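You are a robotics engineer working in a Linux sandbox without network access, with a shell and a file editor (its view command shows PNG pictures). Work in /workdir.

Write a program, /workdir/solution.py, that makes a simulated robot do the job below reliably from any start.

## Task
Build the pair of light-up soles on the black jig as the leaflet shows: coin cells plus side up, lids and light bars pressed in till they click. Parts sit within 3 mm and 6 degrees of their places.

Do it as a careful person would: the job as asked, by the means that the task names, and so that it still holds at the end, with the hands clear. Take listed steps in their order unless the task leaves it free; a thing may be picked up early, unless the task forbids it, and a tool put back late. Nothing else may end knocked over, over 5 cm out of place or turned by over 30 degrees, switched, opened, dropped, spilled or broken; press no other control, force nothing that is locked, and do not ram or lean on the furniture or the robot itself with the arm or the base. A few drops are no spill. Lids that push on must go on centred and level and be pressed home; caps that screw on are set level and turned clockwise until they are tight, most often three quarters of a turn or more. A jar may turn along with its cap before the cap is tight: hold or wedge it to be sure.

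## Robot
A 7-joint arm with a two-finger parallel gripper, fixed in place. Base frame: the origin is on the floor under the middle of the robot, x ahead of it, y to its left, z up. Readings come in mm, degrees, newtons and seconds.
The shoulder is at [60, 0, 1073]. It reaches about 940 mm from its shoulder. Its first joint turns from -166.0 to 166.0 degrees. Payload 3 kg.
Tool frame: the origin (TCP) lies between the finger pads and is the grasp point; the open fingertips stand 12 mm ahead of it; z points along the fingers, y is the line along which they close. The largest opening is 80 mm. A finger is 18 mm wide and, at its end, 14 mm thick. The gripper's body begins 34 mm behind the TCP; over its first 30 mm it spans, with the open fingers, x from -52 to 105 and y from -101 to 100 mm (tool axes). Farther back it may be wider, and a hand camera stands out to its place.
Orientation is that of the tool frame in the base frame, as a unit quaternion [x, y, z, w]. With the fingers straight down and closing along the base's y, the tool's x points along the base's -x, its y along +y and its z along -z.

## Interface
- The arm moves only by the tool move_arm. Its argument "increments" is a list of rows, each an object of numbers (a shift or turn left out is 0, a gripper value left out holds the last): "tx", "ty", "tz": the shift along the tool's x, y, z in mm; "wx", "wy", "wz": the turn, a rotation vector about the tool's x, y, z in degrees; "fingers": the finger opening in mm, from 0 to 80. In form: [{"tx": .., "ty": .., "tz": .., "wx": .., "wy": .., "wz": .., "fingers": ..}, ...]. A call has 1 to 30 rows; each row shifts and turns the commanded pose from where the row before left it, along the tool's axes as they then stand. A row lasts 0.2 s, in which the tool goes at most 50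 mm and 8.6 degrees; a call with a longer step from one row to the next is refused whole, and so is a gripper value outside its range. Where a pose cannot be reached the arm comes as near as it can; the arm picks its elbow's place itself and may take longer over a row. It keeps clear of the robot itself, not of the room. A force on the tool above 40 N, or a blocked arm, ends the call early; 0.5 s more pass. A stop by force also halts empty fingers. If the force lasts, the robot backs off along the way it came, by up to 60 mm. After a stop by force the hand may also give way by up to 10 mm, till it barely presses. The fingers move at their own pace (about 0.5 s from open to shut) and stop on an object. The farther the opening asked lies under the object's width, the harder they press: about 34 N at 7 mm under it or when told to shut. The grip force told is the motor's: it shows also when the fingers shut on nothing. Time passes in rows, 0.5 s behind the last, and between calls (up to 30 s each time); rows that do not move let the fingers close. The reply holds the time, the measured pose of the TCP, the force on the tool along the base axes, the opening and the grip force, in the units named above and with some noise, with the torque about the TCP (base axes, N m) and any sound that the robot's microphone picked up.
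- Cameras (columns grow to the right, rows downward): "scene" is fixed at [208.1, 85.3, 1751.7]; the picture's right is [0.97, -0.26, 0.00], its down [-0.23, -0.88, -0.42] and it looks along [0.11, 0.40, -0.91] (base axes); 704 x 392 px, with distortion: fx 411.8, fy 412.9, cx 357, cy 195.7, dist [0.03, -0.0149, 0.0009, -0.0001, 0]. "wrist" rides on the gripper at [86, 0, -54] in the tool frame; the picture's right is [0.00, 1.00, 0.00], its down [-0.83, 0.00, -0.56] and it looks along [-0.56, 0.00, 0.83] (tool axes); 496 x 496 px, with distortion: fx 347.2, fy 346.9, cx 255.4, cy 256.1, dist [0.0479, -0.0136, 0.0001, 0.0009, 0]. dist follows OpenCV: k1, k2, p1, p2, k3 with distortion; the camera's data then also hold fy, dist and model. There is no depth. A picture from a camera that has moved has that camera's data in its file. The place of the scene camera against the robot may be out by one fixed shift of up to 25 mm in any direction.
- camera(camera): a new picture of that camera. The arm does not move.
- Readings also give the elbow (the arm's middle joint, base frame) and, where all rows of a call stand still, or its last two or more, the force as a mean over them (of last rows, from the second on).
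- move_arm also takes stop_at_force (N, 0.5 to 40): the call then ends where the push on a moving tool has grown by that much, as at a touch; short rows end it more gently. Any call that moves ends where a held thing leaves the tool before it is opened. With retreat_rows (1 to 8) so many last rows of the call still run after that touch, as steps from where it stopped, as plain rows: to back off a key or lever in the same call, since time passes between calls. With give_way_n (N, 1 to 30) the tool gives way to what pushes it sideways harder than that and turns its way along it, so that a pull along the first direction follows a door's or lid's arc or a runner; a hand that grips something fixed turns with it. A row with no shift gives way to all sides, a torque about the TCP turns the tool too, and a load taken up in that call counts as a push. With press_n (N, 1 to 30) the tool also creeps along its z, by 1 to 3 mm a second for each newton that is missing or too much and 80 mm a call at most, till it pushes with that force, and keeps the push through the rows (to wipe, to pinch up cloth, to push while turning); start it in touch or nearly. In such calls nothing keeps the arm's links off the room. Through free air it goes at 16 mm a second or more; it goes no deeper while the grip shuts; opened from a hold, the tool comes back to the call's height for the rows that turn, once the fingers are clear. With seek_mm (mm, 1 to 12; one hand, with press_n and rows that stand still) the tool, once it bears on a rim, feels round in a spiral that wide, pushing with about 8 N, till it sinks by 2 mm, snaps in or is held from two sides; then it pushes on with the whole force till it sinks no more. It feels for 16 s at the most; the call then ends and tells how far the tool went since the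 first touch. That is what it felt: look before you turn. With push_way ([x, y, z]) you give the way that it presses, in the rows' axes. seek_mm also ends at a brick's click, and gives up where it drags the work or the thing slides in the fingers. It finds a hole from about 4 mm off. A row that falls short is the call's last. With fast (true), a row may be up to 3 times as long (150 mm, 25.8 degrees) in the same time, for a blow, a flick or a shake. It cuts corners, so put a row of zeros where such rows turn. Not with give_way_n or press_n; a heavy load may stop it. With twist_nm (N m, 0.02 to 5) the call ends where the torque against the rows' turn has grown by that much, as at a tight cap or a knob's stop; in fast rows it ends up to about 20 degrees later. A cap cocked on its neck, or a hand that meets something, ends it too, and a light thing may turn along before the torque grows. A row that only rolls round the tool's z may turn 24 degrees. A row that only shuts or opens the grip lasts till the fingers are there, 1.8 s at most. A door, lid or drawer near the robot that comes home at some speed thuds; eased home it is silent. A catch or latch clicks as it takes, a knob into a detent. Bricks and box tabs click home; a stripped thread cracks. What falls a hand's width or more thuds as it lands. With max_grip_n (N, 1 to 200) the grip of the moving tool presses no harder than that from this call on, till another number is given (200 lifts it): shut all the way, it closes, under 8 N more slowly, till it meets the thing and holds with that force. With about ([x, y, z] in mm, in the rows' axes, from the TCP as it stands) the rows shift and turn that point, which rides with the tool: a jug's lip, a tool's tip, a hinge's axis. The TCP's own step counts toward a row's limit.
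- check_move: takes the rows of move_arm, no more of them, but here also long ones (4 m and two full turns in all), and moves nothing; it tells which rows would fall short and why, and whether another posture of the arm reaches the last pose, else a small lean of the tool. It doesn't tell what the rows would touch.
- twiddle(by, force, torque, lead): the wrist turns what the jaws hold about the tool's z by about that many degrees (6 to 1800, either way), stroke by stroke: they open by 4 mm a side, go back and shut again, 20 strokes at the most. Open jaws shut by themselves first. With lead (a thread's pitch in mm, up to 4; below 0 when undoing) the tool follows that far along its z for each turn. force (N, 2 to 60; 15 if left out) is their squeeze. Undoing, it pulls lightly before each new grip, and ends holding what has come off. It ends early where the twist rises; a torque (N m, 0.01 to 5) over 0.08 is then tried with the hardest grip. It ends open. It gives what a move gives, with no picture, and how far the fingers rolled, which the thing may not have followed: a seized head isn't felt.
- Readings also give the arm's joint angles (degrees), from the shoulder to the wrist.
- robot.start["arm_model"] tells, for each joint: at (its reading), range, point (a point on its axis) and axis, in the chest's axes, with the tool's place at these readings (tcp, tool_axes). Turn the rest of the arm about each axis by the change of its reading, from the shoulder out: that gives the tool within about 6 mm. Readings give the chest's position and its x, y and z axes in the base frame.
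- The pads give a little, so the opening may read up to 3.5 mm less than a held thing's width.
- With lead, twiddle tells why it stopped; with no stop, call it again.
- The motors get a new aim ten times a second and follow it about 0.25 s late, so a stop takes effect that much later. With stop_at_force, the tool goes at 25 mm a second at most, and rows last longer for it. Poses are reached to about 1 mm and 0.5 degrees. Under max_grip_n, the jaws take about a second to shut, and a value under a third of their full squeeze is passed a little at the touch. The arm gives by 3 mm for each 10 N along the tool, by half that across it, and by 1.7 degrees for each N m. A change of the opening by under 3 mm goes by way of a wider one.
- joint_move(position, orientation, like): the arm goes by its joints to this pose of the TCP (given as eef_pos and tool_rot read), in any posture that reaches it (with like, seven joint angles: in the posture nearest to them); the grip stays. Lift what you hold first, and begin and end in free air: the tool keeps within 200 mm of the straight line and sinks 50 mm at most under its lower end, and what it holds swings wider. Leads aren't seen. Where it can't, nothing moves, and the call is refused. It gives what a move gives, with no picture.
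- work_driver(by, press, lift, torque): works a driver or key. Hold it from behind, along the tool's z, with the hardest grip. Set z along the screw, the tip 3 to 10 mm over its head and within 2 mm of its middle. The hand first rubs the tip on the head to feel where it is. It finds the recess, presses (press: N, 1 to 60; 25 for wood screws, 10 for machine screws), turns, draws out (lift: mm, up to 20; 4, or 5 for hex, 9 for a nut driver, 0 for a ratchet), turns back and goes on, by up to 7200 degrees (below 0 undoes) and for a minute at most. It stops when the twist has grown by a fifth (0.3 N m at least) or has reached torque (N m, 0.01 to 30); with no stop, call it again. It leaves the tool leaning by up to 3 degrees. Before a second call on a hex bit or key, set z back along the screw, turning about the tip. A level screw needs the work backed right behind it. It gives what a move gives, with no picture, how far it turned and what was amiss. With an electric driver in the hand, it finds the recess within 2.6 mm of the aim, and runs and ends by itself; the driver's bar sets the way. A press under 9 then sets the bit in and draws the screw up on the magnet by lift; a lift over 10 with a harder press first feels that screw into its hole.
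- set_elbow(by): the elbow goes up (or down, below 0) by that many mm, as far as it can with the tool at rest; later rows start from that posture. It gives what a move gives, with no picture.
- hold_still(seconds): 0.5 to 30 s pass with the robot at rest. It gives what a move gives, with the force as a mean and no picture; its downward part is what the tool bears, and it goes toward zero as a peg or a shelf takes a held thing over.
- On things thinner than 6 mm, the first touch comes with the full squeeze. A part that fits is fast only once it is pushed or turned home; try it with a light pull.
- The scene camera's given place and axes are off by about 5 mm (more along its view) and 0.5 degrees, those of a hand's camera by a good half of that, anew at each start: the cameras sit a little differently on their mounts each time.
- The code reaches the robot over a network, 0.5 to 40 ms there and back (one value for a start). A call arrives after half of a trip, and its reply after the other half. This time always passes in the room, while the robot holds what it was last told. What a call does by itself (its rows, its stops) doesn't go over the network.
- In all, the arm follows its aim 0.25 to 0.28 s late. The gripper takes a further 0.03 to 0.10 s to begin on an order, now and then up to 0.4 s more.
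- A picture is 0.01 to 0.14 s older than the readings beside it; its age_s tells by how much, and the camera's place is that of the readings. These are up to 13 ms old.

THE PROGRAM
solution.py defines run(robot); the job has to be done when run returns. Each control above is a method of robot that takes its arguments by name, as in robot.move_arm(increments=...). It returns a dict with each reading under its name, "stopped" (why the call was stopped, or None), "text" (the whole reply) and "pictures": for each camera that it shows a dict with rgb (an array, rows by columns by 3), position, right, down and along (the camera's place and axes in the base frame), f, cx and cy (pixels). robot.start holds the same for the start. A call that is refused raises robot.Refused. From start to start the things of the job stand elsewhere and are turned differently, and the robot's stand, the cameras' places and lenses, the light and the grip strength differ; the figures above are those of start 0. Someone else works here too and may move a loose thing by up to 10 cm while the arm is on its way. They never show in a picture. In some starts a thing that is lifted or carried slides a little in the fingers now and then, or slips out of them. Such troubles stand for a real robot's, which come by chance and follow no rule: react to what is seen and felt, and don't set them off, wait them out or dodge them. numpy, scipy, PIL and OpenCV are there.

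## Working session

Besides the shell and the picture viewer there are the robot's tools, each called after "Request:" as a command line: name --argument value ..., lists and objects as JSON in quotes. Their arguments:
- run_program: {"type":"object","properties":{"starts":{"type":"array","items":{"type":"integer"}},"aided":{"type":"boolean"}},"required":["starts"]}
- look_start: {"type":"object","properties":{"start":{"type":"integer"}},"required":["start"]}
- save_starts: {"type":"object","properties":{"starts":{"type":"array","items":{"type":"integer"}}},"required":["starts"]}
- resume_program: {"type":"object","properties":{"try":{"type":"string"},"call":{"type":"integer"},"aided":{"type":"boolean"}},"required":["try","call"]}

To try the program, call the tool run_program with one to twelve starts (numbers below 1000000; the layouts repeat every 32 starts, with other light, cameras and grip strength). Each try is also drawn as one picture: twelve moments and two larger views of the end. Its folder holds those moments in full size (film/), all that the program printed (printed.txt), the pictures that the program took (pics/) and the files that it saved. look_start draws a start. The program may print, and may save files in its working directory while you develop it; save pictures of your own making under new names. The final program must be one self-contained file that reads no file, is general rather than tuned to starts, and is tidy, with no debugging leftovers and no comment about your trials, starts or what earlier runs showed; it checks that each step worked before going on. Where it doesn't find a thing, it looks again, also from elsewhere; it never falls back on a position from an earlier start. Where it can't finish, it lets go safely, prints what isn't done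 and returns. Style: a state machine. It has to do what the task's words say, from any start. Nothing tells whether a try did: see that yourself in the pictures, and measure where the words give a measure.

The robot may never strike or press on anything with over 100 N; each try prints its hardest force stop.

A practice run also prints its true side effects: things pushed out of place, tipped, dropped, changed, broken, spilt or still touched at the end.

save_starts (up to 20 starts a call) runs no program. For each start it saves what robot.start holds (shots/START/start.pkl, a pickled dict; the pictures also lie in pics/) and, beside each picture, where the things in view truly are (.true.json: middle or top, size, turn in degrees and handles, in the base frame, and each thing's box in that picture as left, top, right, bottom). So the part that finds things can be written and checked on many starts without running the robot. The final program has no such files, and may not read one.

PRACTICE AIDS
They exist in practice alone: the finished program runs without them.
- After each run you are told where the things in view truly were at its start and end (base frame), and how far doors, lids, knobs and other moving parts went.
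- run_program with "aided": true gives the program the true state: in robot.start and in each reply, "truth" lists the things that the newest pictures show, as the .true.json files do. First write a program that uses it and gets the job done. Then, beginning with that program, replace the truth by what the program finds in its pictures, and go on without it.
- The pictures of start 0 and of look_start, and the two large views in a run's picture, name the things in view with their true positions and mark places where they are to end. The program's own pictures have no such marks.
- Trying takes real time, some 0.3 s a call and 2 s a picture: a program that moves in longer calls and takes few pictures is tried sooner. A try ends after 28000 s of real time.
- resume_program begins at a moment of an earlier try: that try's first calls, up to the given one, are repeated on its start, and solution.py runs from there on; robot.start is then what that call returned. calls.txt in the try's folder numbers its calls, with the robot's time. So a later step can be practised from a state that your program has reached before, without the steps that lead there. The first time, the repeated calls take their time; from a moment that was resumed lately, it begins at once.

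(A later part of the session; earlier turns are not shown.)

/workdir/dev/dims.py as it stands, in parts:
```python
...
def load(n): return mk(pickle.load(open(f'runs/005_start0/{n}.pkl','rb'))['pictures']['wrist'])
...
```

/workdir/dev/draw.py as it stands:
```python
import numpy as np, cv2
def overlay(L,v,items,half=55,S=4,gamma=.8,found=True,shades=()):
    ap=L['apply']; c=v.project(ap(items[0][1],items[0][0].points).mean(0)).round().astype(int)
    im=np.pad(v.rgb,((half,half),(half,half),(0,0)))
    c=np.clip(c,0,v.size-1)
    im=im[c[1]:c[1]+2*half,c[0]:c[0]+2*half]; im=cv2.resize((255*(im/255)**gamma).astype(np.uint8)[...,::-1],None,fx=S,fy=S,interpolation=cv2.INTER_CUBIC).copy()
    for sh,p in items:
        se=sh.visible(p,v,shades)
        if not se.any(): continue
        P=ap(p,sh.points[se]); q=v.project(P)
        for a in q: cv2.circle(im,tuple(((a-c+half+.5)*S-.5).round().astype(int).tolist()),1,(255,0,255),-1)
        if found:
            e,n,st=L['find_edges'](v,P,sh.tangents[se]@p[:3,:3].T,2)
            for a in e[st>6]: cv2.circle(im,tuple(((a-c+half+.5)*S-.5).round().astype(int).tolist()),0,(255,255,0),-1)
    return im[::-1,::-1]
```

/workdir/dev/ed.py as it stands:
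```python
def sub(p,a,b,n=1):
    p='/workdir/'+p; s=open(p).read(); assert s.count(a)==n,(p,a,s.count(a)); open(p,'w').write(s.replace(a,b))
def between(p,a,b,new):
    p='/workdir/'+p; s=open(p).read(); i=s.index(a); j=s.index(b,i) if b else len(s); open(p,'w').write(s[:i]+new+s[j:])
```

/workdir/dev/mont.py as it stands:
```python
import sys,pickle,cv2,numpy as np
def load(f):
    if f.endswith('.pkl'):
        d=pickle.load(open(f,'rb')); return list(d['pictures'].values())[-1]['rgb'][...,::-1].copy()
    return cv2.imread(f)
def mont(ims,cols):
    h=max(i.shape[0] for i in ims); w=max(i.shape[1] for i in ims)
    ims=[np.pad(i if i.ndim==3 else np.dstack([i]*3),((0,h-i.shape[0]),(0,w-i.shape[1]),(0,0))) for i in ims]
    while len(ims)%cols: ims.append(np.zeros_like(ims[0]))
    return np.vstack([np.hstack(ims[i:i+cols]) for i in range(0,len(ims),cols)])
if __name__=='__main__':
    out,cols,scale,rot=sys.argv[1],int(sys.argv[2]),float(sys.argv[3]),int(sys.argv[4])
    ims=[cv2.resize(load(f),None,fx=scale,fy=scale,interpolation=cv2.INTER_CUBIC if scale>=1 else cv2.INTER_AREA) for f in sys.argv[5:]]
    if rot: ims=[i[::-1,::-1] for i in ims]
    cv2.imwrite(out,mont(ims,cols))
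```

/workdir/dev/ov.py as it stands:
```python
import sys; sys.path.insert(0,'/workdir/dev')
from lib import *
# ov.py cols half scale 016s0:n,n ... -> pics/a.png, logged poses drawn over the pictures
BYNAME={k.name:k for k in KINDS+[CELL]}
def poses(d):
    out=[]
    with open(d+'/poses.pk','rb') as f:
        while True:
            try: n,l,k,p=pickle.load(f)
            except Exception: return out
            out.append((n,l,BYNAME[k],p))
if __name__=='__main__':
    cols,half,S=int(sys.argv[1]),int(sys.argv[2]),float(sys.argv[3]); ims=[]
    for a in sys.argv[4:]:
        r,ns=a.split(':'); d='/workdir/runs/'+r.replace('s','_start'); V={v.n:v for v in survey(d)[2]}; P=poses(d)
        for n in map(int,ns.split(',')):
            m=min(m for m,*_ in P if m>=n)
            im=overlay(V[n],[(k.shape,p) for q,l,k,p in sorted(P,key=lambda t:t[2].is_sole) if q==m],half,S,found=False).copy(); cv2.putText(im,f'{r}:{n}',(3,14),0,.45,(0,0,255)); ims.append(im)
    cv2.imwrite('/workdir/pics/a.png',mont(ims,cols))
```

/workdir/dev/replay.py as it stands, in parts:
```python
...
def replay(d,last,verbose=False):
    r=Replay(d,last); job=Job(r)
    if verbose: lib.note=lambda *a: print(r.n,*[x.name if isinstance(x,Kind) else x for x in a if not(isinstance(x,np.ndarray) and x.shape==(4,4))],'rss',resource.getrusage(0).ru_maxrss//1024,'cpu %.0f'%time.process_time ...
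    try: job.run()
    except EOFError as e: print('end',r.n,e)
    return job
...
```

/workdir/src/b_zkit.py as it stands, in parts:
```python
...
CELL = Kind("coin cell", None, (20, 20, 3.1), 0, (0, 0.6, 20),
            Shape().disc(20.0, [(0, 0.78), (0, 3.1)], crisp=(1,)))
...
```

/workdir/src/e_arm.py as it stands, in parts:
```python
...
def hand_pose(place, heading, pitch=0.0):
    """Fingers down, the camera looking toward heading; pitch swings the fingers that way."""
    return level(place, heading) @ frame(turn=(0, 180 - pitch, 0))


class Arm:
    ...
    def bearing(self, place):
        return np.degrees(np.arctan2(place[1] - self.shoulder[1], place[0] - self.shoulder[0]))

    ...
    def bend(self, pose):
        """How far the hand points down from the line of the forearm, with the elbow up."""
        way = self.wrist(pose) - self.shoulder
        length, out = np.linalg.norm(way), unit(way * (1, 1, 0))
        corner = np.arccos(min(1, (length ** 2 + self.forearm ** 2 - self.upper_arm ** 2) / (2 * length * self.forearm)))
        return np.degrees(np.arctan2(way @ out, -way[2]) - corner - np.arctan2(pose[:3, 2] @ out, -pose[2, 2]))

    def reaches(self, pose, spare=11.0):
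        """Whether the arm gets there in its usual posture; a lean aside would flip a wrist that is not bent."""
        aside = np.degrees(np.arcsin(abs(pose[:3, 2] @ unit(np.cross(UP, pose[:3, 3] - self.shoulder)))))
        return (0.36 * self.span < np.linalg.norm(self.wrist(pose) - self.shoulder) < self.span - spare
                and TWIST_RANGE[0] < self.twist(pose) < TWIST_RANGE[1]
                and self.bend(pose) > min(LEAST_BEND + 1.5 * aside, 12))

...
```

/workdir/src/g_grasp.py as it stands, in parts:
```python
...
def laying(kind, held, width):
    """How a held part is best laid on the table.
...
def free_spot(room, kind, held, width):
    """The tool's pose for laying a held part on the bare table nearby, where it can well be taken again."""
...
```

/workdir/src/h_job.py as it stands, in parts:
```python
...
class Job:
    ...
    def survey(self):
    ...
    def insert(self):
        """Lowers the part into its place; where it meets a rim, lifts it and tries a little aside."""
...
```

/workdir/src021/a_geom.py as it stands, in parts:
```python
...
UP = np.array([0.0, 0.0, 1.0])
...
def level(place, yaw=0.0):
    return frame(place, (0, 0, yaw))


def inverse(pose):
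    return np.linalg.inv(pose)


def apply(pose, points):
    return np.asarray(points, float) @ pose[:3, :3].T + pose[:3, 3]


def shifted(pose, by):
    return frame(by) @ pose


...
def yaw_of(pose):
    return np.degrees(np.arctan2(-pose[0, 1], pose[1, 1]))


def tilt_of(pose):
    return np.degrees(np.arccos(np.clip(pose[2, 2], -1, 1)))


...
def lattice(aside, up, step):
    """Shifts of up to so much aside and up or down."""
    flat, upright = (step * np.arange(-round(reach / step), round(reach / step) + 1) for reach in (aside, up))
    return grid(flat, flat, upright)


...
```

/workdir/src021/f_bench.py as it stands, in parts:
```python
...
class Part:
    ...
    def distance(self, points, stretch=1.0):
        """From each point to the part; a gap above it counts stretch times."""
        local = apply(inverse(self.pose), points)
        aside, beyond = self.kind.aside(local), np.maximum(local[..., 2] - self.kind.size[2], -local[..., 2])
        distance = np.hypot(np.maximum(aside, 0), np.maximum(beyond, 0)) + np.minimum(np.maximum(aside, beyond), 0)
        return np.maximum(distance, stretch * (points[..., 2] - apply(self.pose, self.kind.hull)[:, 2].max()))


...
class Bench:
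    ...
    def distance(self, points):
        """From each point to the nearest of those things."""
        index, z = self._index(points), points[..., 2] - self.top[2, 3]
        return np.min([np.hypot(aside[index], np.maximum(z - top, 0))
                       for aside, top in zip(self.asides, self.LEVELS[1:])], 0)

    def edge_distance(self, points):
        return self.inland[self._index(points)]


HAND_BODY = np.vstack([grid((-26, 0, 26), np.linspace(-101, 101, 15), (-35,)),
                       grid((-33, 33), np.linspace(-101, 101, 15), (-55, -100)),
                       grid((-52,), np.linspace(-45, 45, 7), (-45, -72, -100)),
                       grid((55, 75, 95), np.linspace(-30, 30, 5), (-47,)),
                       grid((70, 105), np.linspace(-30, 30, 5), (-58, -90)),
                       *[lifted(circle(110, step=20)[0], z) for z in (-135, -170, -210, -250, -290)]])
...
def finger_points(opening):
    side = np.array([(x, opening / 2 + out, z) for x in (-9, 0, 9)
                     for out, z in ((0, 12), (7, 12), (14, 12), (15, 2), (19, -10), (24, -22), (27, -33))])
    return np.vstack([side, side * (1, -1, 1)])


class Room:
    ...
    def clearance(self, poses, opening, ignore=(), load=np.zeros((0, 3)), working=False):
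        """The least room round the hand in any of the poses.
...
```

View /workdir/pics/a.png

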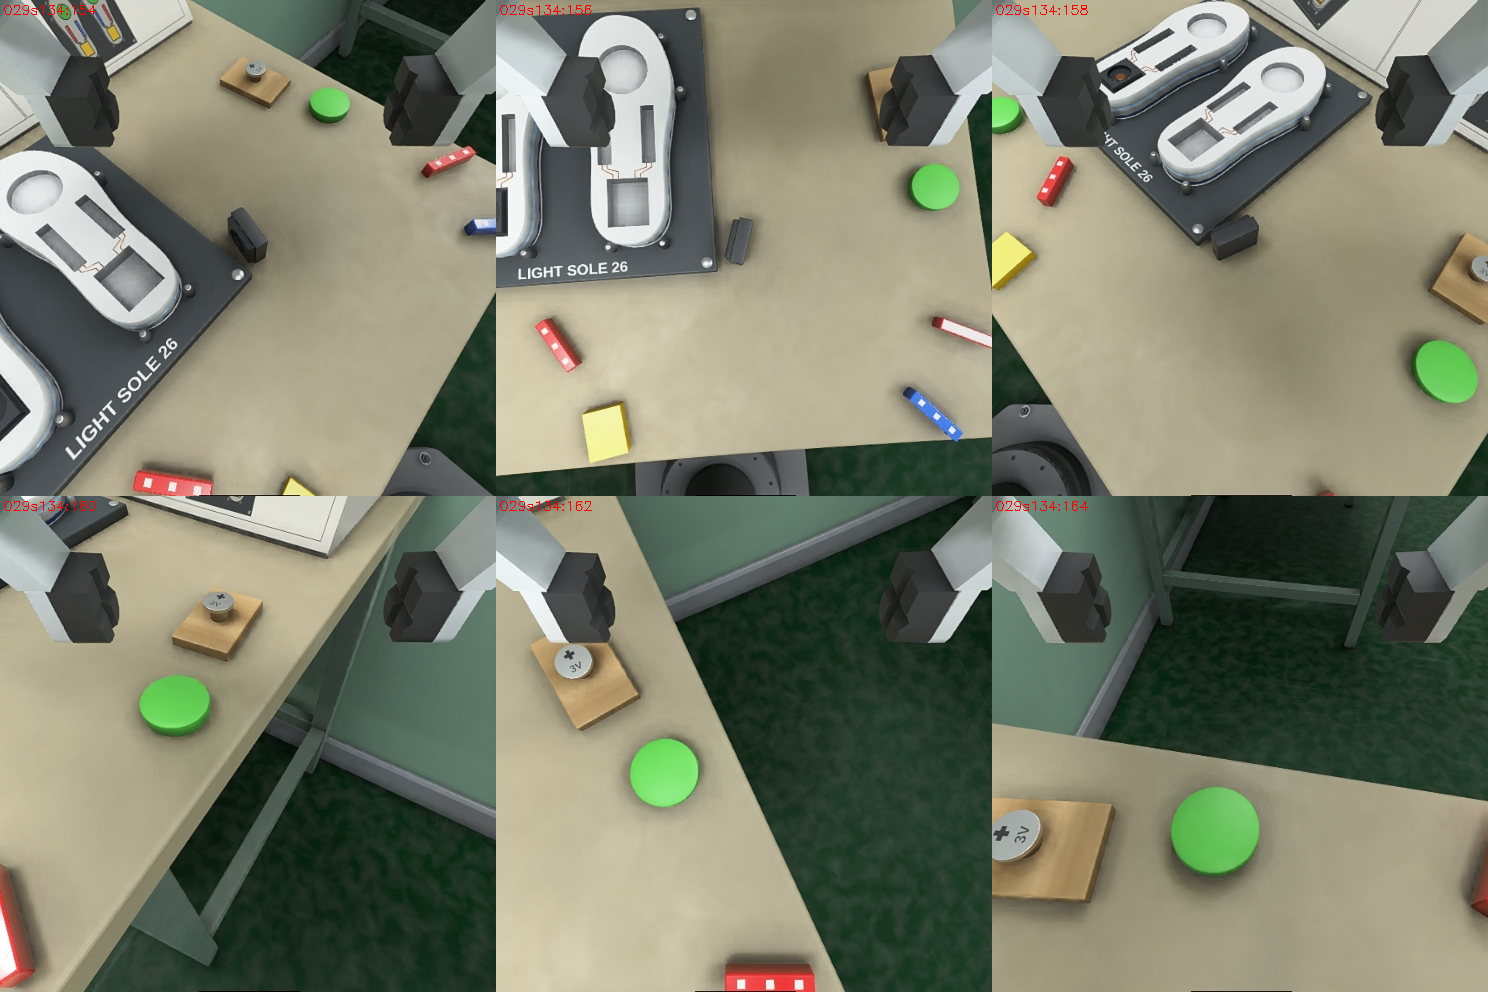

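```bash
cd /workdir && cat dev/replay.py; cat src/c_view.py
```

```text
import sys; sys.path.insert(0,'/workdir/dev')
from lib import *
import resource,lib
class Replay:
    """feeds the recorded replies of a try to the program (the moves asked are ignored)"""
    class Refused(Exception): pass
    def __init__(s,d,last):
        s.f=open(d+'/replies.pk','rb'); s.start=pickle.load(s.f)[3]; s.n=0; s.last=last
    def __getattr__(s,k):
        def f(**kw):
            if s.n>=s.last: raise EOFError
            s.n,kk,_,o=pickle.load(s.f)
            if kk!=k: raise EOFError(f'diverged at {s.n}: {k} for {kk}')
            return o
        return f
def replay(d,last,verbose=False):
    r=Replay(d,last); job=Job(r)
    if verbose: lib.note=lambda *a: print(r.n,*[x.name if isinstance(x,Kind) else x for x in a if not(isinstance(x,np.ndarray) and x.shape==(4,4))],'rss',resource.getrusage(0).ru_maxrss//1024,'cpu %.0f'%time.process_time())
    try: job.run()
    except EOFError as e: print('end',r.n,e)
    return job
if __name__=='__main__':
    print(resource.getrusage(0).ru_maxrss//1024); replay(sys.argv[1],int(sys.argv[2]),True)
# ---------------------------------------------------------------- pictures


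def camera_pose(picture):
    u, _, vt = np.linalg.svd(np.array([picture[k] for k in ("right", "down", "along")], float).T)
    pose = frame(picture["position"])
    pose[:3, :3] = u @ vt
    return pose


class View:
    """A picture with its camera; for the hand camera also the tool's pose and opening."""

    def __init__(self, picture, tool=None, opening=None):
        self.rgb = np.asarray(picture["rgb"], np.uint8)
        self.told = camera_pose(picture)
        self.pose = self.told
        self.focal = np.array([picture["f"], picture.get("fy", picture["f"])], float)
        self.middle = np.array([picture["cx"], picture["cy"]], float)
        self.dist = np.array(picture.get("dist", np.zeros(5)), float)
        self.size = np.array(self.rgb.shape[1::-1])
        self.tool, self.opening = tool, opening
        self.masks = {}

    @property
    def eye(self):
        return self.pose[:3, 3]

    def project(self, points):
        q = (points - self.eye) @ self.pose[:3, :3]
        depth = np.maximum(q[..., 2], 1e-3)
        x, y = np.clip(q[..., 0] / depth, -1.5, 1.5), np.clip(q[..., 1] / depth, -1.5, 1.5)
        k1, k2, p1, p2, k3 = self.dist
        r = x * x + y * y
        s = np.minimum(r, 2.0)
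        gain = 1 + s * (k1 + s * (k2 + s * k3))
        u = x * gain + 2 * p1 * x * y + p2 * (r + 2 * x * x)
        v = y * gain + 2 * p2 * x * y + p1 * (r + 2 * y * y)
        return np.stack([u, v], -1) * self.focal + self.middle

    def on_plane(self, pixels, z):
        """Where the rays through these pixels meet the level plane at height z."""
        matrix = np.diag([*self.focal, 1.0])
        matrix[:2, 2] = self.middle
        flat = cv2.undistortPoints(np.asarray(pixels, float).reshape(-1, 1, 2), matrix, self.dist)
        rays = lifted(flat[:, 0], 1) @ self.pose[:3, :3].T
        return self.eye + rays * ((z - self.eye[2]) / np.minimum(rays[:, 2:], -1e-3))

    def sees(self, points, border=4):
        """Which points lie in the picture and not behind a finger."""
        inside = abs(self.project(points) - (self.size - 1) / 2) < (self.size - 1) / 2 - border
        seen = inside[..., 0] & inside[..., 1]
        if self.tool is not None:
            to_tool = inverse(self.tool)
            eye, local = apply(to_tool, self.eye), apply(to_tool, points[seen])
            out = np.array([0, self.opening / 2, 0])
            seen[seen] = ~np.any([behind_box(eye * mirror, local * mirror, low + out, high + out)
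                                  for mirror in ((1, 1, 1), (1, -1, 1)) for low, high in FINGER_SHADE], 0)
        return seen

    def colours(self, pixels, image=None):
        """The picture's values, or those of an image of its size, at these pixels."""
        image = np.asarray(self.rgb if image is None else image, np.float32)
        flat = np.asarray(pixels, np.float32).reshape(-1, 2)
        grid = np.resize(flat, (len(flat) // 256 + 1, 256, 2))
        got = cv2.remap(image, grid, None, cv2.INTER_LINEAR, borderMode=cv2.BORDER_REPLICATE)
        return got.reshape(-1, *image.shape[2:])[:len(flat)].reshape(pixels.shape[:-1] + image.shape[2:])

    @property
    def tint(self):
        """For each pixel, the logarithms of red over green and of blue over green."""
        logs = np.log(cv2.GaussianBlur(np.float32(self.rgb), None, 0.8) + 4)
        return logs[..., ::2] - logs[..., 1:2]

    @lru_cache(maxsize=8)
    def slopes(self, colour):
        """For each pixel, the products of the slopes along rows and columns: of a mask, or of the picture."""
        image, blur = (np.dstack([self.masks[colour]] * 3) * 90, 1.5) if colour else (self.rgb, 0.7)
        smooth = cv2.GaussianBlur(np.float32(image), None, blur)
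        du, dv = (cv2.Sobel(smooth, -1, *order, scale=1 / 8) for order in ((1, 0), (0, 1)))
        return np.dstack([(du * du).sum(2), 2 * (du * dv).sum(2), (dv * dv).sum(2)])

    def sort_colours(self, table_tint):
        """Sets masks: which pixels show the bare table, and which each colour of the kit."""
        tint, light = self.tint, self.rgb[..., 1]
        like_table = np.linalg.norm(tint - table_tint, axis=2) < 0.07
        if like_table.sum() > 5000:
            table_tint, light = np.median(tint[like_table], 0), light / np.median(light[like_table])
        else:
            light = light / 160
        red, blue = np.moveaxis(tint, 2, 0)
        redder, bluer = np.moveaxis(tint - table_tint, 2, 0)
        grey = (bluer > 0.1) & (np.hypot(red, blue) < 0.2)
        masks = {
            "table": (abs(redder) < 0.045) & (bluer < 0.065) & (bluer > -0.11) & (light > 0.35),
            "white": grey & (light > 0.95),
            "black": (grey & (light < 0.7)) | (light < 0.3),
            "wood": (redder > 0.045) & (red < 0.4) & (blue < -0.1) & (blue > -3 * red),
            "yellow": (bluer < -0.13) & (red > -0.1) & (red < -0.28 * blue),
            "green": (red < -0.15) & (blue < -0.2) & (light > 0.4),
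            "red": (red > 0.22) & (blue > -0.5 * red),
            "blue": (red < -0.12) & (blue > 0.18),
            "copper": (red > 0.22) & (blue < -0.25)}
        self.masks = {name: mask.astype(np.uint8) for name, mask in masks.items()}

    def paint(self, mask, points, value):
        """Fills the part of a mask that the body with these corners covers."""
        if self.sees(points).any():
            cv2.fillConvexPoly(mask, cv2.convexHull(np.round(self.project(points)).astype(np.int32)), value)

    def across(self, points, tangents, reach):
        """Colour profiles across lines: their middles, normals, offsets in pixels, colours."""
        pixels = self.project(points)
        normals = unit(self.project(points + 0.1 * tangents) - pixels)[:, ::-1] * (1, -1)
        offsets = np.arange(-reach, reach + 0.01, PROFILE_STEP)
        return pixels, normals, offsets, self.colours(pixels[:, None] + normals[:, None] * offsets[:, None])


PROFILE_STEP = 0.25
FINGER_SHADE = [((-12, -2, -10), (12, 18, 14)), ((-14, 0, -25), (14, 30, -4)), ((-16, 0, -45), (16, 50, -20))]


def peaks(response, offsets, reach):
    """For each row, the offset and height of the best peak within reach (height 0: none)."""
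    inner = response[:, 1:-1]
    is_peak = (inner >= response[:, :-2]) & (inner > response[:, 2:]) & (abs(offsets[1:-1]) <= reach)
    best = (inner * is_peak * (1 - 0.5 * (offsets[1:-1] / reach) ** 2)).argmax(1)
    rows = np.arange(len(best))
    a, b, c = response[rows, best], response[rows, best + 1], response[rows, best + 2]
    fine = np.clip(0.5 * (a - c) / np.minimum(a - 2 * b + c, -1e-9), -1, 1)
    return offsets[best + 1] + fine * PROFILE_STEP, b * is_peak[rows, best]


def find_edges(view, points, tangents, reach):
    """The picture's edges near these model edges: pixels, normals and steepness."""
    pixels, normals, offsets, profile = view.across(points, tangents, reach + 2.5)
    slope = gaussian_filter1d(profile, 0.6 / PROFILE_STEP, axis=1, order=1, mode="nearest") / PROFILE_STEP
    # The camera blurs hue more than brightness, so a change of hue counts double.
    slope = 2 * slope - (slope @ (0.3, 0.59, 0.11))[..., None]
    offset, strength = peaks(np.linalg.norm(slope, axis=2), offsets, reach)
    shadow_gain = np.sqrt(110 / np.clip(profile.mean((1, 2)), 28, 110))
    return pixels + normals * offset[:, None], normals, strength * shadow_gain


EDGE_FLOOR = 6.0


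def fit(shape, pose, views, slack, reaches=(6, 3, 2, 1.5), axes=None, shades=()):
    """Moves a shape until its edges lie on those of the pictures.

    slack: how far the pose may be out along and about the axes (the base's unless given).
    shades: (pose, low, high) of boxes that may hide it.
    Returns the pose and the share of its visible edges that the pictures bear out.
    """
    axes = np.eye(3) if axes is None else axes
    slack = np.asarray(slack, float)
    start, change, support = pose, np.zeros(6), 0.0
    for reach in reaches:
        matches, count = [], 0
        for view in views:
            seen = shape.visible(pose, view, shades)
            count += seen.sum()
            if seen.any():
                pixels, normals, strength = find_edges(
                    view, apply(pose, shape.points[seen]), shape.tangents[seen] @ pose[:3, :3].T, reach)
                found = strength > EDGE_FLOOR
                trust = np.minimum(strength[found] / 25, 1) ** 2
                matches.append((view, shape.points[seen][found], pixels[found], normals[found], trust))
        if sum(len(m[1]) for m in matches) < 12:
            return pose, 0.0
        for scale in (reach / 2, reach / 3, reach / 4):
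            rows, misses = [], []
            for view, local, pixels, normals, _ in matches:
                points = apply(pose, local)
                at = view.project(points)
                pull = np.stack([((view.project(points + 0.1 * e) - at) * normals).sum(1) * 10
                                 for e in np.eye(3)], 1)
                rows.append(np.c_[pull @ axes, np.radians(np.cross(points - pose[:3, 3], pull)) @ axes])
                misses.append(((pixels - at) * normals).sum(1))
            rows, miss = np.vstack(rows) * slack, np.hstack(misses)
            weight = 2 * np.hstack([m[4] for m in matches]) / (1 + (miss / scale) ** 2)
            change += np.linalg.solve(rows.T * weight @ rows + np.eye(6), rows.T @ (weight * miss) - change)
            move = change * slack
            pose = frame(start[:3, 3] + axes @ move[:3], axes @ move[3:]) @ shifted(start, -start[:3, 3])
        support = (abs(miss) < 0.9).sum() / count
    return pose, support


def edge_scores(shape, poses, shifts, views, shades=(), colour=None):
    """For each pose and each shift of it, how well the shape's edges lie along those of the pictures."""
    scores = np.zeros((len(poses), len(shifts)))
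    for row, pose in zip(scores, poses):
        count = 10
        for view in views:
            chosen = np.flatnonzero(shape.visible(pose, view, shades))
            chosen = chosen[::len(chosen) // 60 + 1]
            if len(chosen):
                points = apply(pose, shape.points[chosen])
                v, u = unit(view.project(points + 0.1 * shape.tangents[chosen] @ pose[:3, :3].T)
                            - view.project(points)).T * [[-1], [1]]
                slopes = view.colours(view.project(points + shifts[:, None]), view.slopes(colour))
                across = np.maximum((slopes * np.c_[u * u, u * v, v * v]).sum(2), 0)
                whole = slopes[..., 0] + slopes[..., 2] + 1e-6
                row += ((across / whole) ** 4 * np.sqrt(across / (across + 200))).sum(1)
                count += len(chosen)
        row /= count
    return scores


def search(shape, poses, shifts, views, shades=(), colour=None):
    """The poses, best first, each with its best shift."""
    scores = edge_scores(shape, poses, shifts, views, shades, colour)
    return [shifted(poses[n], shifts[scores[n].argmax()]) for n in np.argsort(-scores.max(1))]
```

```bash
cd /workdir && cat src/b_zkit.py; ls dev
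```

```text
# ---------------------------------------------------------------- the kit
# A part's frame lies in the middle of its foot, y along its length (a sole's toe is ahead).
# The jig's frame lies in the middle of its top face.

JIG_SIDE, JIG_THICK = 222.0, 10.0
SOLE_SEAT = 51.4
RIGHT_OUTLINE = np.array([
    (-1.90, -88.94), (6.60, -88.13), (14.46, -85.23), (20.83, -79.31), (25.14, -70.66),
    (27.18, -59.29), (27.41, -45.64), (27.39, -31.57), (27.95, -17.86), (29.96, -4.20),
    (32.50, 9.65), (34.83, 23.51), (35.53, 36.54), (34.15, 48.65), (30.94, 60.42), (25.65, 71.72),
    (17.48, 81.38), (6.80, 87.01), (-4.13, 88.95), (-14.22, 87.39), (-23.06, 81.64),
    (-29.67, 72.14), (-33.45, 60.61), (-35.19, 48.53), (-35.33, 36.49), (-33.55, 23.68),
    (-30.52, 9.88), (-27.84, -4.03), (-26.74, -17.83), (-26.89, -31.57), (-27.41, -45.67),
    (-27.43, -59.24), (-25.85, -70.39), (-22.20, -78.62), (-16.80, -84.30), (-9.93, -87.46)])


def sole_outline(side, count=120):
    """side: -1 for the left sole, 1 for the right one."""
    return smooth_loop((RIGHT_OUTLINE * (side, 1))[::side], count)


OUTLINES = (np.vstack([sole_outline(side)[0] + (side * SOLE_SEAT, 0) for side in (-1, 1)]),
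            np.vstack([sole_outline(side)[1] for side in (-1, 1)]))
# Strokes of the letters L and R and of the caption, with their widths.
JIG_PRINT = [([(-58, 10), (-58, -11), (-43, -11)], 5),
             ([(42, -11), (42, 10), (57, 9), (57, 1), (50, -1), (59, -11)], 5),
             ([(-41, -104), (41, -104)], 4)]
PINS = [(-72.9, -89.0), (-31.5, -89.2), (-92.7, 42.3), (-12.2, 31.9), (-80.5, 78.7), (-26.2, 87.1),
        (72.9, -89.0), (31.5, -89.2), (93.5, 33.8), (12.0, 41.9), (80.5, 78.7), (26.2, 87.1)]
HEEL, OUTER_SLOT, INNER_SLOT, FOREFOOT = np.array([(0.1, -58.5), (16.55, -6.7), (-16.35, -6.7), (-1.4, 45.1)])
SOLE_TOP, POST_TOP = 22.0, 17.0


class Kind:
    """A kind of part.

    period: the turn after which it looks the same (0: round).
    grip: where the fingertips take it, as (y, height over its foot, width there).
    seated: the edges to go by once it is built in, where they are not its usual ones.
    """

    def __init__(self, name, colour, size, period, grip=(0, 0, 0), shape=None, outline=None, seated=None):
        self.name, self.colour, self.period = name, colour, period
        self.shape, self.seated, self.is_sole = shape, seated or shape, outline is not None
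        self.size = np.array(size, float)
        self.grip_y, self.grip_z, self.grip_width = grip
        self.middle = self.size * UP / 2
        self.low, self.high = self.middle - self.size / 2, self.middle + self.size / 2
        self.outline = (outline or (rectangle(*size[:2], step=3, corner=0) if period else circle(size[0], step=2)))[0]
        self.hull = np.vstack([lifted(self.outline, 0), lifted(self.outline, size[2])])
        self.radius = np.linalg.norm(self.outline, axis=1).max()
        self.rim = int(self.radius) + 30
        inside = np.zeros((4 * self.rim + 1, 4 * self.rim + 1), np.uint8)
        cv2.fillPoly(inside, [np.round(2 * (self.outline + self.rim)).astype(np.int32)], 1)
        self.field = (cv2.distanceTransform(1 - inside, cv2.DIST_L2, 5) - cv2.distanceTransform(inside, cv2.DIST_L2, 5)) / 2

    def aside(self, local):
        """How far points in its frame lie outside its outline."""
        near = np.clip(local[..., :2], -self.rim, self.rim)
        cell = np.round(2 * (near + self.rim)).astype(int)
        return self.field[cell[..., 1], cell[..., 0]] + np.linalg.norm(local[..., :2] - near, axis=-1)

    def lowest(self, pose):
        return apply(pose, self.hull)[:, 2].min()


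def sole_kind(name, side):
    shape, mirror = Shape(), (side, 1)
    for rim in (rectangle(30.3, 36.2, HEEL * mirror), rectangle(10.0, 44.9, OUTER_SLOT * mirror),
                rectangle(10.0, 44.9, INNER_SLOT * mirror), circle(39.1, FOREFOOT * mirror), sole_outline(side)):
        shape.mark(rim, SOLE_TOP)
    return Kind(name, "white", (71, 178.6, SOLE_TOP), 360, (-22, 11.5, 58), shape, sole_outline(side))


def bar_kind(colour):
    shape = Shape().block(8.9, 43.7, [(2.0, 0), (0, 1.7), (0, 12.1), (0.85, 12.9)])
    for y in (-14, 0, 14):
        shape.mark(rectangle(4.3, 4.3, (0, y)), 13.3)
    return Kind(colour + " light bar", colour, (8.9, 43.7, 13.3), 180, (0, 5, 8.9), shape)


JIG = Kind("jig", "black", (JIG_SIDE, JIG_SIDE, JIG_THICK), 360)
PIN = Kind("pin", None, (8, 8, 13), 0)
SOLES = {-1: sole_kind("left sole", -1), 1: sole_kind("right sole", 1)}
CASE = Kind("battery case", "black", (28.7, 34.7, 15.6), 180, (0, 5, 28.7),
            Shape().block(28.66, 34.65, [(1.16, 0), (0, 1.73), (0, 10.76)])
            .block(24.96, 31.25, [(0, 9.76), (0, 14.2), (0.9, 15.56)]).mark(circle(21.24), 15.56),
            seated=Shape().mark(circle(21.24), 15.56).mark(circle(7.93, step=0.4), 11.95))
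CELL = Kind("coin cell", None, (20, 20, 3.1), 0, (0, 0.6, 20),
            Shape().disc(20.0, [(0, 0.78), (0, 3.1)], crisp=(1,)))
BOARD = Kind("parts board", "wood", (39.5, 59.1, 7.6), 180,
             shape=Shape().block(39.5, 59.1, [(0, 0.55), (0, 7.6)], crisp=(1,)))
LID = Kind("battery lid", "yellow", (28.9, 34.8, 8.5), 180, (0, 3.0, 28.9),
           Shape().block(28.87, 34.8, [(0, 0), (0, 8.5)], crisp=(0, 1)).mark(rectangle(25.6, 31.6), 0, -UP))
RED_BAR, BLUE_BAR = bar_kind("red"), bar_kind("blue")
PAD = Kind("forefoot pad", "green", (38, 38, 11.7), 0, (0, 5.8, 38),
           Shape().disc(37.6, [(1.44, 0), (0, 2.5), (0, 9.6), (0.22, 9.9), (10, 11.3)], crisp=(0,)))
KIT = {SOLES[-1]: 1, SOLES[1]: 1, CASE: 2, BOARD: 2, LID: 2, RED_BAR: 2, BLUE_BAR: 2, PAD: 2}


class Step:
    """One part of the leaflet's plan: it goes into the part of the step 'on', its foot at this offset.

    depth: how far it sinks from where it may first touch; rim: how deep its foot ends under the fingers' level.
    """

    def __init__(self, kind, side, on, place, height, clicks=False, depth=None):
        self.kind, self.on, self.clicks = kind, on, clicks
        self.offset = level((place[0] * side, place[1], height))
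        self.name = kind.name if on is None else f"{kind.name} in the {SOLES[side].name}"
        self.rim = on.kind.size[2] - height if on else 0.0
        self.depth = depth or self.rim
        self.part = None
        self.effort, self.placings, self.misses, self.jammed = 0, 0, 0, False


def leaflet():
    """The steps in their order, each for the left and then the right sole."""
    sides = []
    for side in (-1, 1):
        sole = Step(SOLES[side], side, None, (SOLE_SEAT, 0), JIG_THICK, depth=PIN.size[2])
        case = Step(CASE, side, sole, HEEL, 8.7)
        sides.append([sole, case, Step(CELL, side, case, (0, 0), 12.0),
                      Step(LID, side, sole, HEEL, 20.0, clicks=True, depth=4.3),
                      Step(RED_BAR, side, sole, OUTER_SLOT, 13.9, clicks=True),
                      Step(BLUE_BAR, side, sole, INNER_SLOT, 13.9, clicks=True),
                      Step(PAD, side, sole, FOREFOOT, 15.7)])
    return [step for pair in zip(*sides) for step in pair]


ba_jig.py
base.py
clumsy.py
debug.py
dims.py
downs.py
draw.py
ed.py
errs.py
jig_ba.pkl
joints.py
lib.py
mk_hand.py
mont.py
ov.py
prouds.py
rec.py
replay.py
show.py
slides.py
sum.sh
t_bias.py
t_chroma.py
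t_col.py
t_det.py
t_grasp.py
t_grip.py
t_hand.py
t_hand2.py
t_jig.py
t_map.py
t_short.py
t_stock.py
trace.py
vis0.py
x1.py
x2.py
x3.py
x4.py
x_flip.py
x_pad.py
x_survey.py
x_unwind.py
```

```bash
cd /workdir && python - <<'EOF'
import sys; sys.path.insert(0,'dev')
from ed import *
sub('dev/replay.py',"s.n=0; s.last=last","s.n=0; s.last=last; s.drops=[int(l.split()[0]) for l in open(d+'/steps.txt') if l.split()[1]=='DROP']",1)
sub('dev/replay.py',"            return o\n","""            if s.n+2 in s.drops:
                pickle.load(s.f); s.n,kk,_,o=pickle.load(s.f); o={**o,'stopped':'dropped'}
            return o
""",1)
EOF
cat > /tmp/t1.py <<'EOF'
import sys; sys.path.insert(0,'/workdir/dev')
from replay import *
job=replay('/workdir/runs/029_start140',199)
room,arm=job.room,job.arm; held=job.held; kind=CELL
rank,tool=laying(kind,held,arm.opening); print(rank,tool,tilt_of(tool), tool@held)
print('body',apply(tool,HAND_BODY)[:,2].min(), 'fing',apply(tool,finger_points(20))[:,2].min())
print(laying(kind,job.grasp.held,20))
EOF
python /tmp/t1.py
```

```text
right sole: it slipped from the fingers
battery case in the left sole: it slipped from the fingers
coin cell in the left sole: it slipped from the fingers
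end 198 diverged at 198: move_arm for cameraTraceback (most recent call last):
  File "/tmp/t1.py", line 5, in <module>
    rank,tool=laying(kind,held,arm.opening); print(rank,tool,tilt_of(tool), tool@held)
              ~~~~~~^^^^^^^^^^^^^^^^^^^^^^^
  File "/workdir/src/g_grasp.py", line 132, in laying
    closing = held[1, :3]
              ~~~~^^^^^^^
TypeError: 'NoneType' object is not subscriptable
```

```bash
cd /workdir && cat > /tmp/t1.py <<'EOF'
import sys; sys.path.insert(0,'/workdir/dev')
from replay import *
job=replay('/workdir/runs/029_start140',195)
room,arm=job.room,job.arm; held=job.grasp.held; kind=CELL
print(job.part.pose, job.part.pose@job.grasp.tool)
rank,tool=laying(kind,held,18); print(rank,tool,tilt_of(tool), tool@held)
print('body',apply(tool,HAND_BODY)[:,2].min(), 'fing',apply(tool,finger_points(20))[:,2].min())
room.parts.remove(job.part)
print(free_spot(room,kind,held,18))
from ov import poses
p=[p for n,l,k,p in poses('/workdir/runs/029_start140') if l=='gripped'][-1]
v=[v for v in survey('/workdir/runs/029_start140')[2] if v.n==198][0]
held=inverse(v.tool)@p
rank,tool=laying(kind,held,18); print(rank,tool,tilt_of(tool), tool@held)
print('body',apply(tool,HAND_BODY)[:,2].min(), 'fing',apply(tool,finger_points(20))[:,2].min())
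print(free_spot(room,kind,held,18))
EOF
python /tmp/t1.py
```

```text
right sole: it slipped from the fingers
battery case in the left sole: it slipped from the fingers
coin cell in the left sole: it slipped from the fingers
end 195 
[[ -0.98   0.18   0.   424.07]
 [  0.18   0.98   0.   418.08]
 [ -0.     0.    -1.   743.6 ]
 [  0.     0.     0.     1.  ]] [[ -0.11  -0.99  -0.12 424.49]
 [ -0.66   0.16  -0.73 420.65]
 [  0.74  -0.    -0.67 755.71]
 [  0.     0.     0.     1.  ]]
1 [[ -0.84   0.     0.54 -13.09]
 [ -0.     1.    -0.    -0.  ]
 [ -0.54  -0.    -0.84  14.97]
 [  0.     0.     0.     1.  ]] 147.00001754751474 [[ 0.    0.16  0.99 -1.53]
 [ 1.   -0.02  0.   -0.  ]
 [ 0.02  0.99 -0.16 10.49]
 [ 0.    0.    0.    1.  ]]
body 2.642638428161675 fing 0.0
None
1 [[ -0.84   0.     0.54 -13.67]
 [ -0.     1.    -0.     0.08]
 [ -0.54  -0.    -0.84  14.96]
 [  0.     0.     0.     1.  ]] 147.21202839488464 [[ 0.02  0.16  0.99 -1.53]
 [ 0.99  0.14 -0.04  0.07]
 [-0.14  0.98 -0.16 10.41]
 [ 0.    0.    0.    1.  ]]
body 3.0284090867304805 fing 0.0
None
```

```bash
cd /workdir && cat > /tmp/t1.py <<'EOF'
import sys; sys.path.insert(0,'/workdir/dev')
from replay import *
import lib
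job=replay('/workdir/runs/029_start140',195)
room,arm=job.room,job.arm; held=job.grasp.held; kind=CELL
room.parts.remove(job.part)
rank, tool = laying(kind, held, 18); laid=tool@held
retake = hand_pose((0, 0, 22), np.degrees(np.arctan2(-laid[1, 2], -laid[0, 2])), 32)
spots = apply(room.jig.pose, lattice(500, 0, 20))
spots = spots[room.bench.edge_distance(spots) > kind.radius + 25]
reach = np.linalg.norm((spots - arm.shoulder)[:, :2], axis=1)
space = room.distance(spots + UP) - kind.radius
cost = (np.linalg.norm(spots - arm.aim[:3, 3], axis=1) + 12 * np.maximum(0, 35 - space)+ 3 * np.maximum(0, abs(reach - 560) - 130))
t=time.time(); print((space>8).sum(), yaw_of(tool), yaw_of(retake))
for i,spot in enumerate(spots[space > 8][np.argsort(cost[space > 8])]):
    for twist in (0, 180, 30, -30, 150, 60, -60, 120, 90, -90):
        place = level(spot, arm.bearing(spot) + twist)
        poses = [place @ tool, place @ retake, shifted(place @ tool, 50 * UP)]
        r=[arm.reaches(pose, 20) for pose in poses]
        if i<3: print(i,twist,r,[round(arm.bend(p)) for p in poses],[round(arm.twist(p)) for p in poses],room.clearance(poses, 30, working=True))
        if all(r) and room.clearance(poses, 30, working=True) > 4: print(i,spot,twist,end='; ')
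print(time.time()-t)
EOF
python /tmp/t1.py | cut -c1-1500
```

```text
right sole: it slipped from the fingers
battery case in the left sole: it slipped from the fingers
coin cell in the left sole: it slipped from the fingers
end 195 
626 -1.8445160933764288e-18 -180.0
0 0 [np.False_, np.True_, np.False_] [-20, 82, -15] [0, 180, 0] -5.374584175701216
0 180 [np.True_, np.False_, np.True_] [85, -17, 89] [180, 0, 180] -0.2771423409487852
0 30 [np.False_, np.False_, np.False_] [-12, 78, -6] [31, 210, 31] -6.57837127123662
0 -30 [np.False_, np.True_, np.False_] [-12, 78, -6] [-31, 150, -31] -6.503218583857006
0 150 [np.True_, np.False_, np.True_] [80, -9, 84] [151, -30, 151] -3.5
0 60 [np.False_, np.False_, np.True_] [12, 64, 17] [61, -120, 61] -6.57837127123662
0 -60 [np.False_, np.True_, np.True_] [12, 64, 17] [-61, 120, -61] -5.098449945449829
0 120 [np.True_, np.True_, np.True_] [66, 13, 70] [121, -60, 121] -6.57837127123662
0 90 [np.True_, np.True_, np.True_] [42, 41, 46] [91, -90, 91] -6.57837127123662
0 -90 [np.True_, np.True_, np.True_] [42, 41, 46] [-91, 90, -91] -8.1968994140625
1 0 [np.False_, np.True_, np.False_] [-21, 82, -15] [0, 180, 0] -5.37481276018957
1 180 [np.True_, np.False_, np.True_] [85, -17, 89] [180, 0, 180] -4.598449945449829
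1 30 [np.False_, np.False_, np.False_] [-12, 77, -7] [31, 210, 31] -6.57837127123662
1 -30 [np.False_, np.True_, np.False_] [-12, 77, -7] [-31, 150, -31] -4.5
1 150 [np.True_, np.False_, np.True_] [80, -9, 84] [151, -30, 151] -6.57837127123662
1 60 [np.False_, np.False_, np.True_] [12, 63, 17] [61, -120, 61] -8.09844970703125
1 -60 [np.False_, np.True_, np.True_] [12, 63, 17] [-61, 120, -61] -8.57550063530607
1 120 [np.True_, np.True_, np.True_] [65, 13, 70] [121, -60, 121] -9.49027944620309
1 90 [np.True_, np.True_, np.True_] [41, 40, 46] [91, -90, 91] -9.495552099363067
1 -90 [np.True_, np.True_, np.True_] [41, 40, 46] [-91, 90, -91] -8.572285142778583
2 0 [np.False_, np.True_, np.False_] [-18, 85, -13] [0, 180, 0] -5.372004372515789
2 180 [np.True_, np.False_, np.True_] [88, -14, 92] [180, 0, 180] 4.606236129981887
2 30 [np.False_, np.False_, np.False_] [-9, 80, -4] [31, 210, 31] -6.57837127123662
2 -30 [np.False_, np.True_, np.False_] [-9, 80, -4] [-31, 150, -31] -4.5
2 150 [np.True_, np.False_, np.True_] [83, -6, 87] [151, -30, 151] -4.816801322096353
2 60 [np.True_, np.False_, np.True_] [14, 66, 19] [61, -120, 61] -6.57837127123662
2 -60 [np.True_, np.True_, np.True_] [14, 66, 19] [-61, 120, -61] -6.225877868910516
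2 120 [np.True_, np.True_, np.True_] [68, 15, 72] [121, -60, 121] -6.57837127123662
2 90 [np.True_, np.True_, np.True_] [44, 43, 48] [91, -90, 91] -6.57837127123662
2 -90 [np.True_, np.True_, np.True_] [44, 43, 48] [-91, 90, -91] -8.570744622678944
122 [385.79 222.98 740.5 ] 90; 154 [272.6  307.77 740.5 ] 90; 180 [371.65 208.83 740.5 ] 90; 180 [371.65 208.83 740.5 ] -90; 196 [484.89  39.2  740.5 ] 90; 202 [499.04  25.06 740.5 ] 90; 215 [470.74  53.33 740.5 ] 90; 216 [513.19  10.93 740.5 ] 90; 217 [329.2  251.24 740.5 ] 90; 220 [428.27 124.01 740.5 ] 90; 231 [414.12 138.15 740.5 ] 90; 231 [414.12 138.15 740.5 ] -90; 238 [527.34  -3.21 740.5 ] 90; 239 [258.47 293.62 740.5 ] 90; 243 [456.59  67.46 740.5 ] 90; 243 [456.59  67.46 740.5 ] -90; 249 [399.97 152.28 740.5 ] 90; 250 [272.62 279.49 740.5 ] 90; 250 [272.62 279.49 740.5 ] -90; 261 [371.67 180.55 740.5 ] 90; 262 [300.92 251.22 740.5 ] 90; 264 [442.44  81.6  740.5 ] 90; 264 [442.44  81.6  740.5 ] -90; 267 [357.52 194.68 740.5 ] 90; 267 [357.52 194.68 740.5 ] -90; 268 [315.07 237.09 740.5 ] 90; 272 [343.37 208.82 740.5 ] 90; 272 [343.37 208.82 740.5 ] -90; 273 [329.22 222.95 740.5 ] 90; 273 [329.22 222.95 740.5 ] -90; 276 [541.49 -17.34 740.5 ] 90; 276 [541.49 -17.34 740.5 ] -90; 281 [555.64 -31.47 740.5 ] 90; 286 [428.29  95.73 740.5 ] 90; 286 [428.29  95.73 740.5 ] -90; 293 [201.88 321.87 740.5 ] 90; 304 [414.14 109.86 740.5 ] 90; 304 [414.14 109.86 740.5 ] -90; 308 [216.03 307.74 740.5 ] 90; 308 [216.03 307.74 740.5 ] -90; 317 [399.99 124.   740.5 ] 90; 317 [399.99 124.   740.5 ] -90; 319 [230.18 293.6  740.5 ] 90; 319 [230.18 293.6  740.5 ] -90; 327 [385.84 138.13 740.5 ] 90; 327 [385.84 138.13 740.5 ] -90; 329 [244.33 279.47 740.5 ] 90; 329 [244.33 279.47 740.5 ] -
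```

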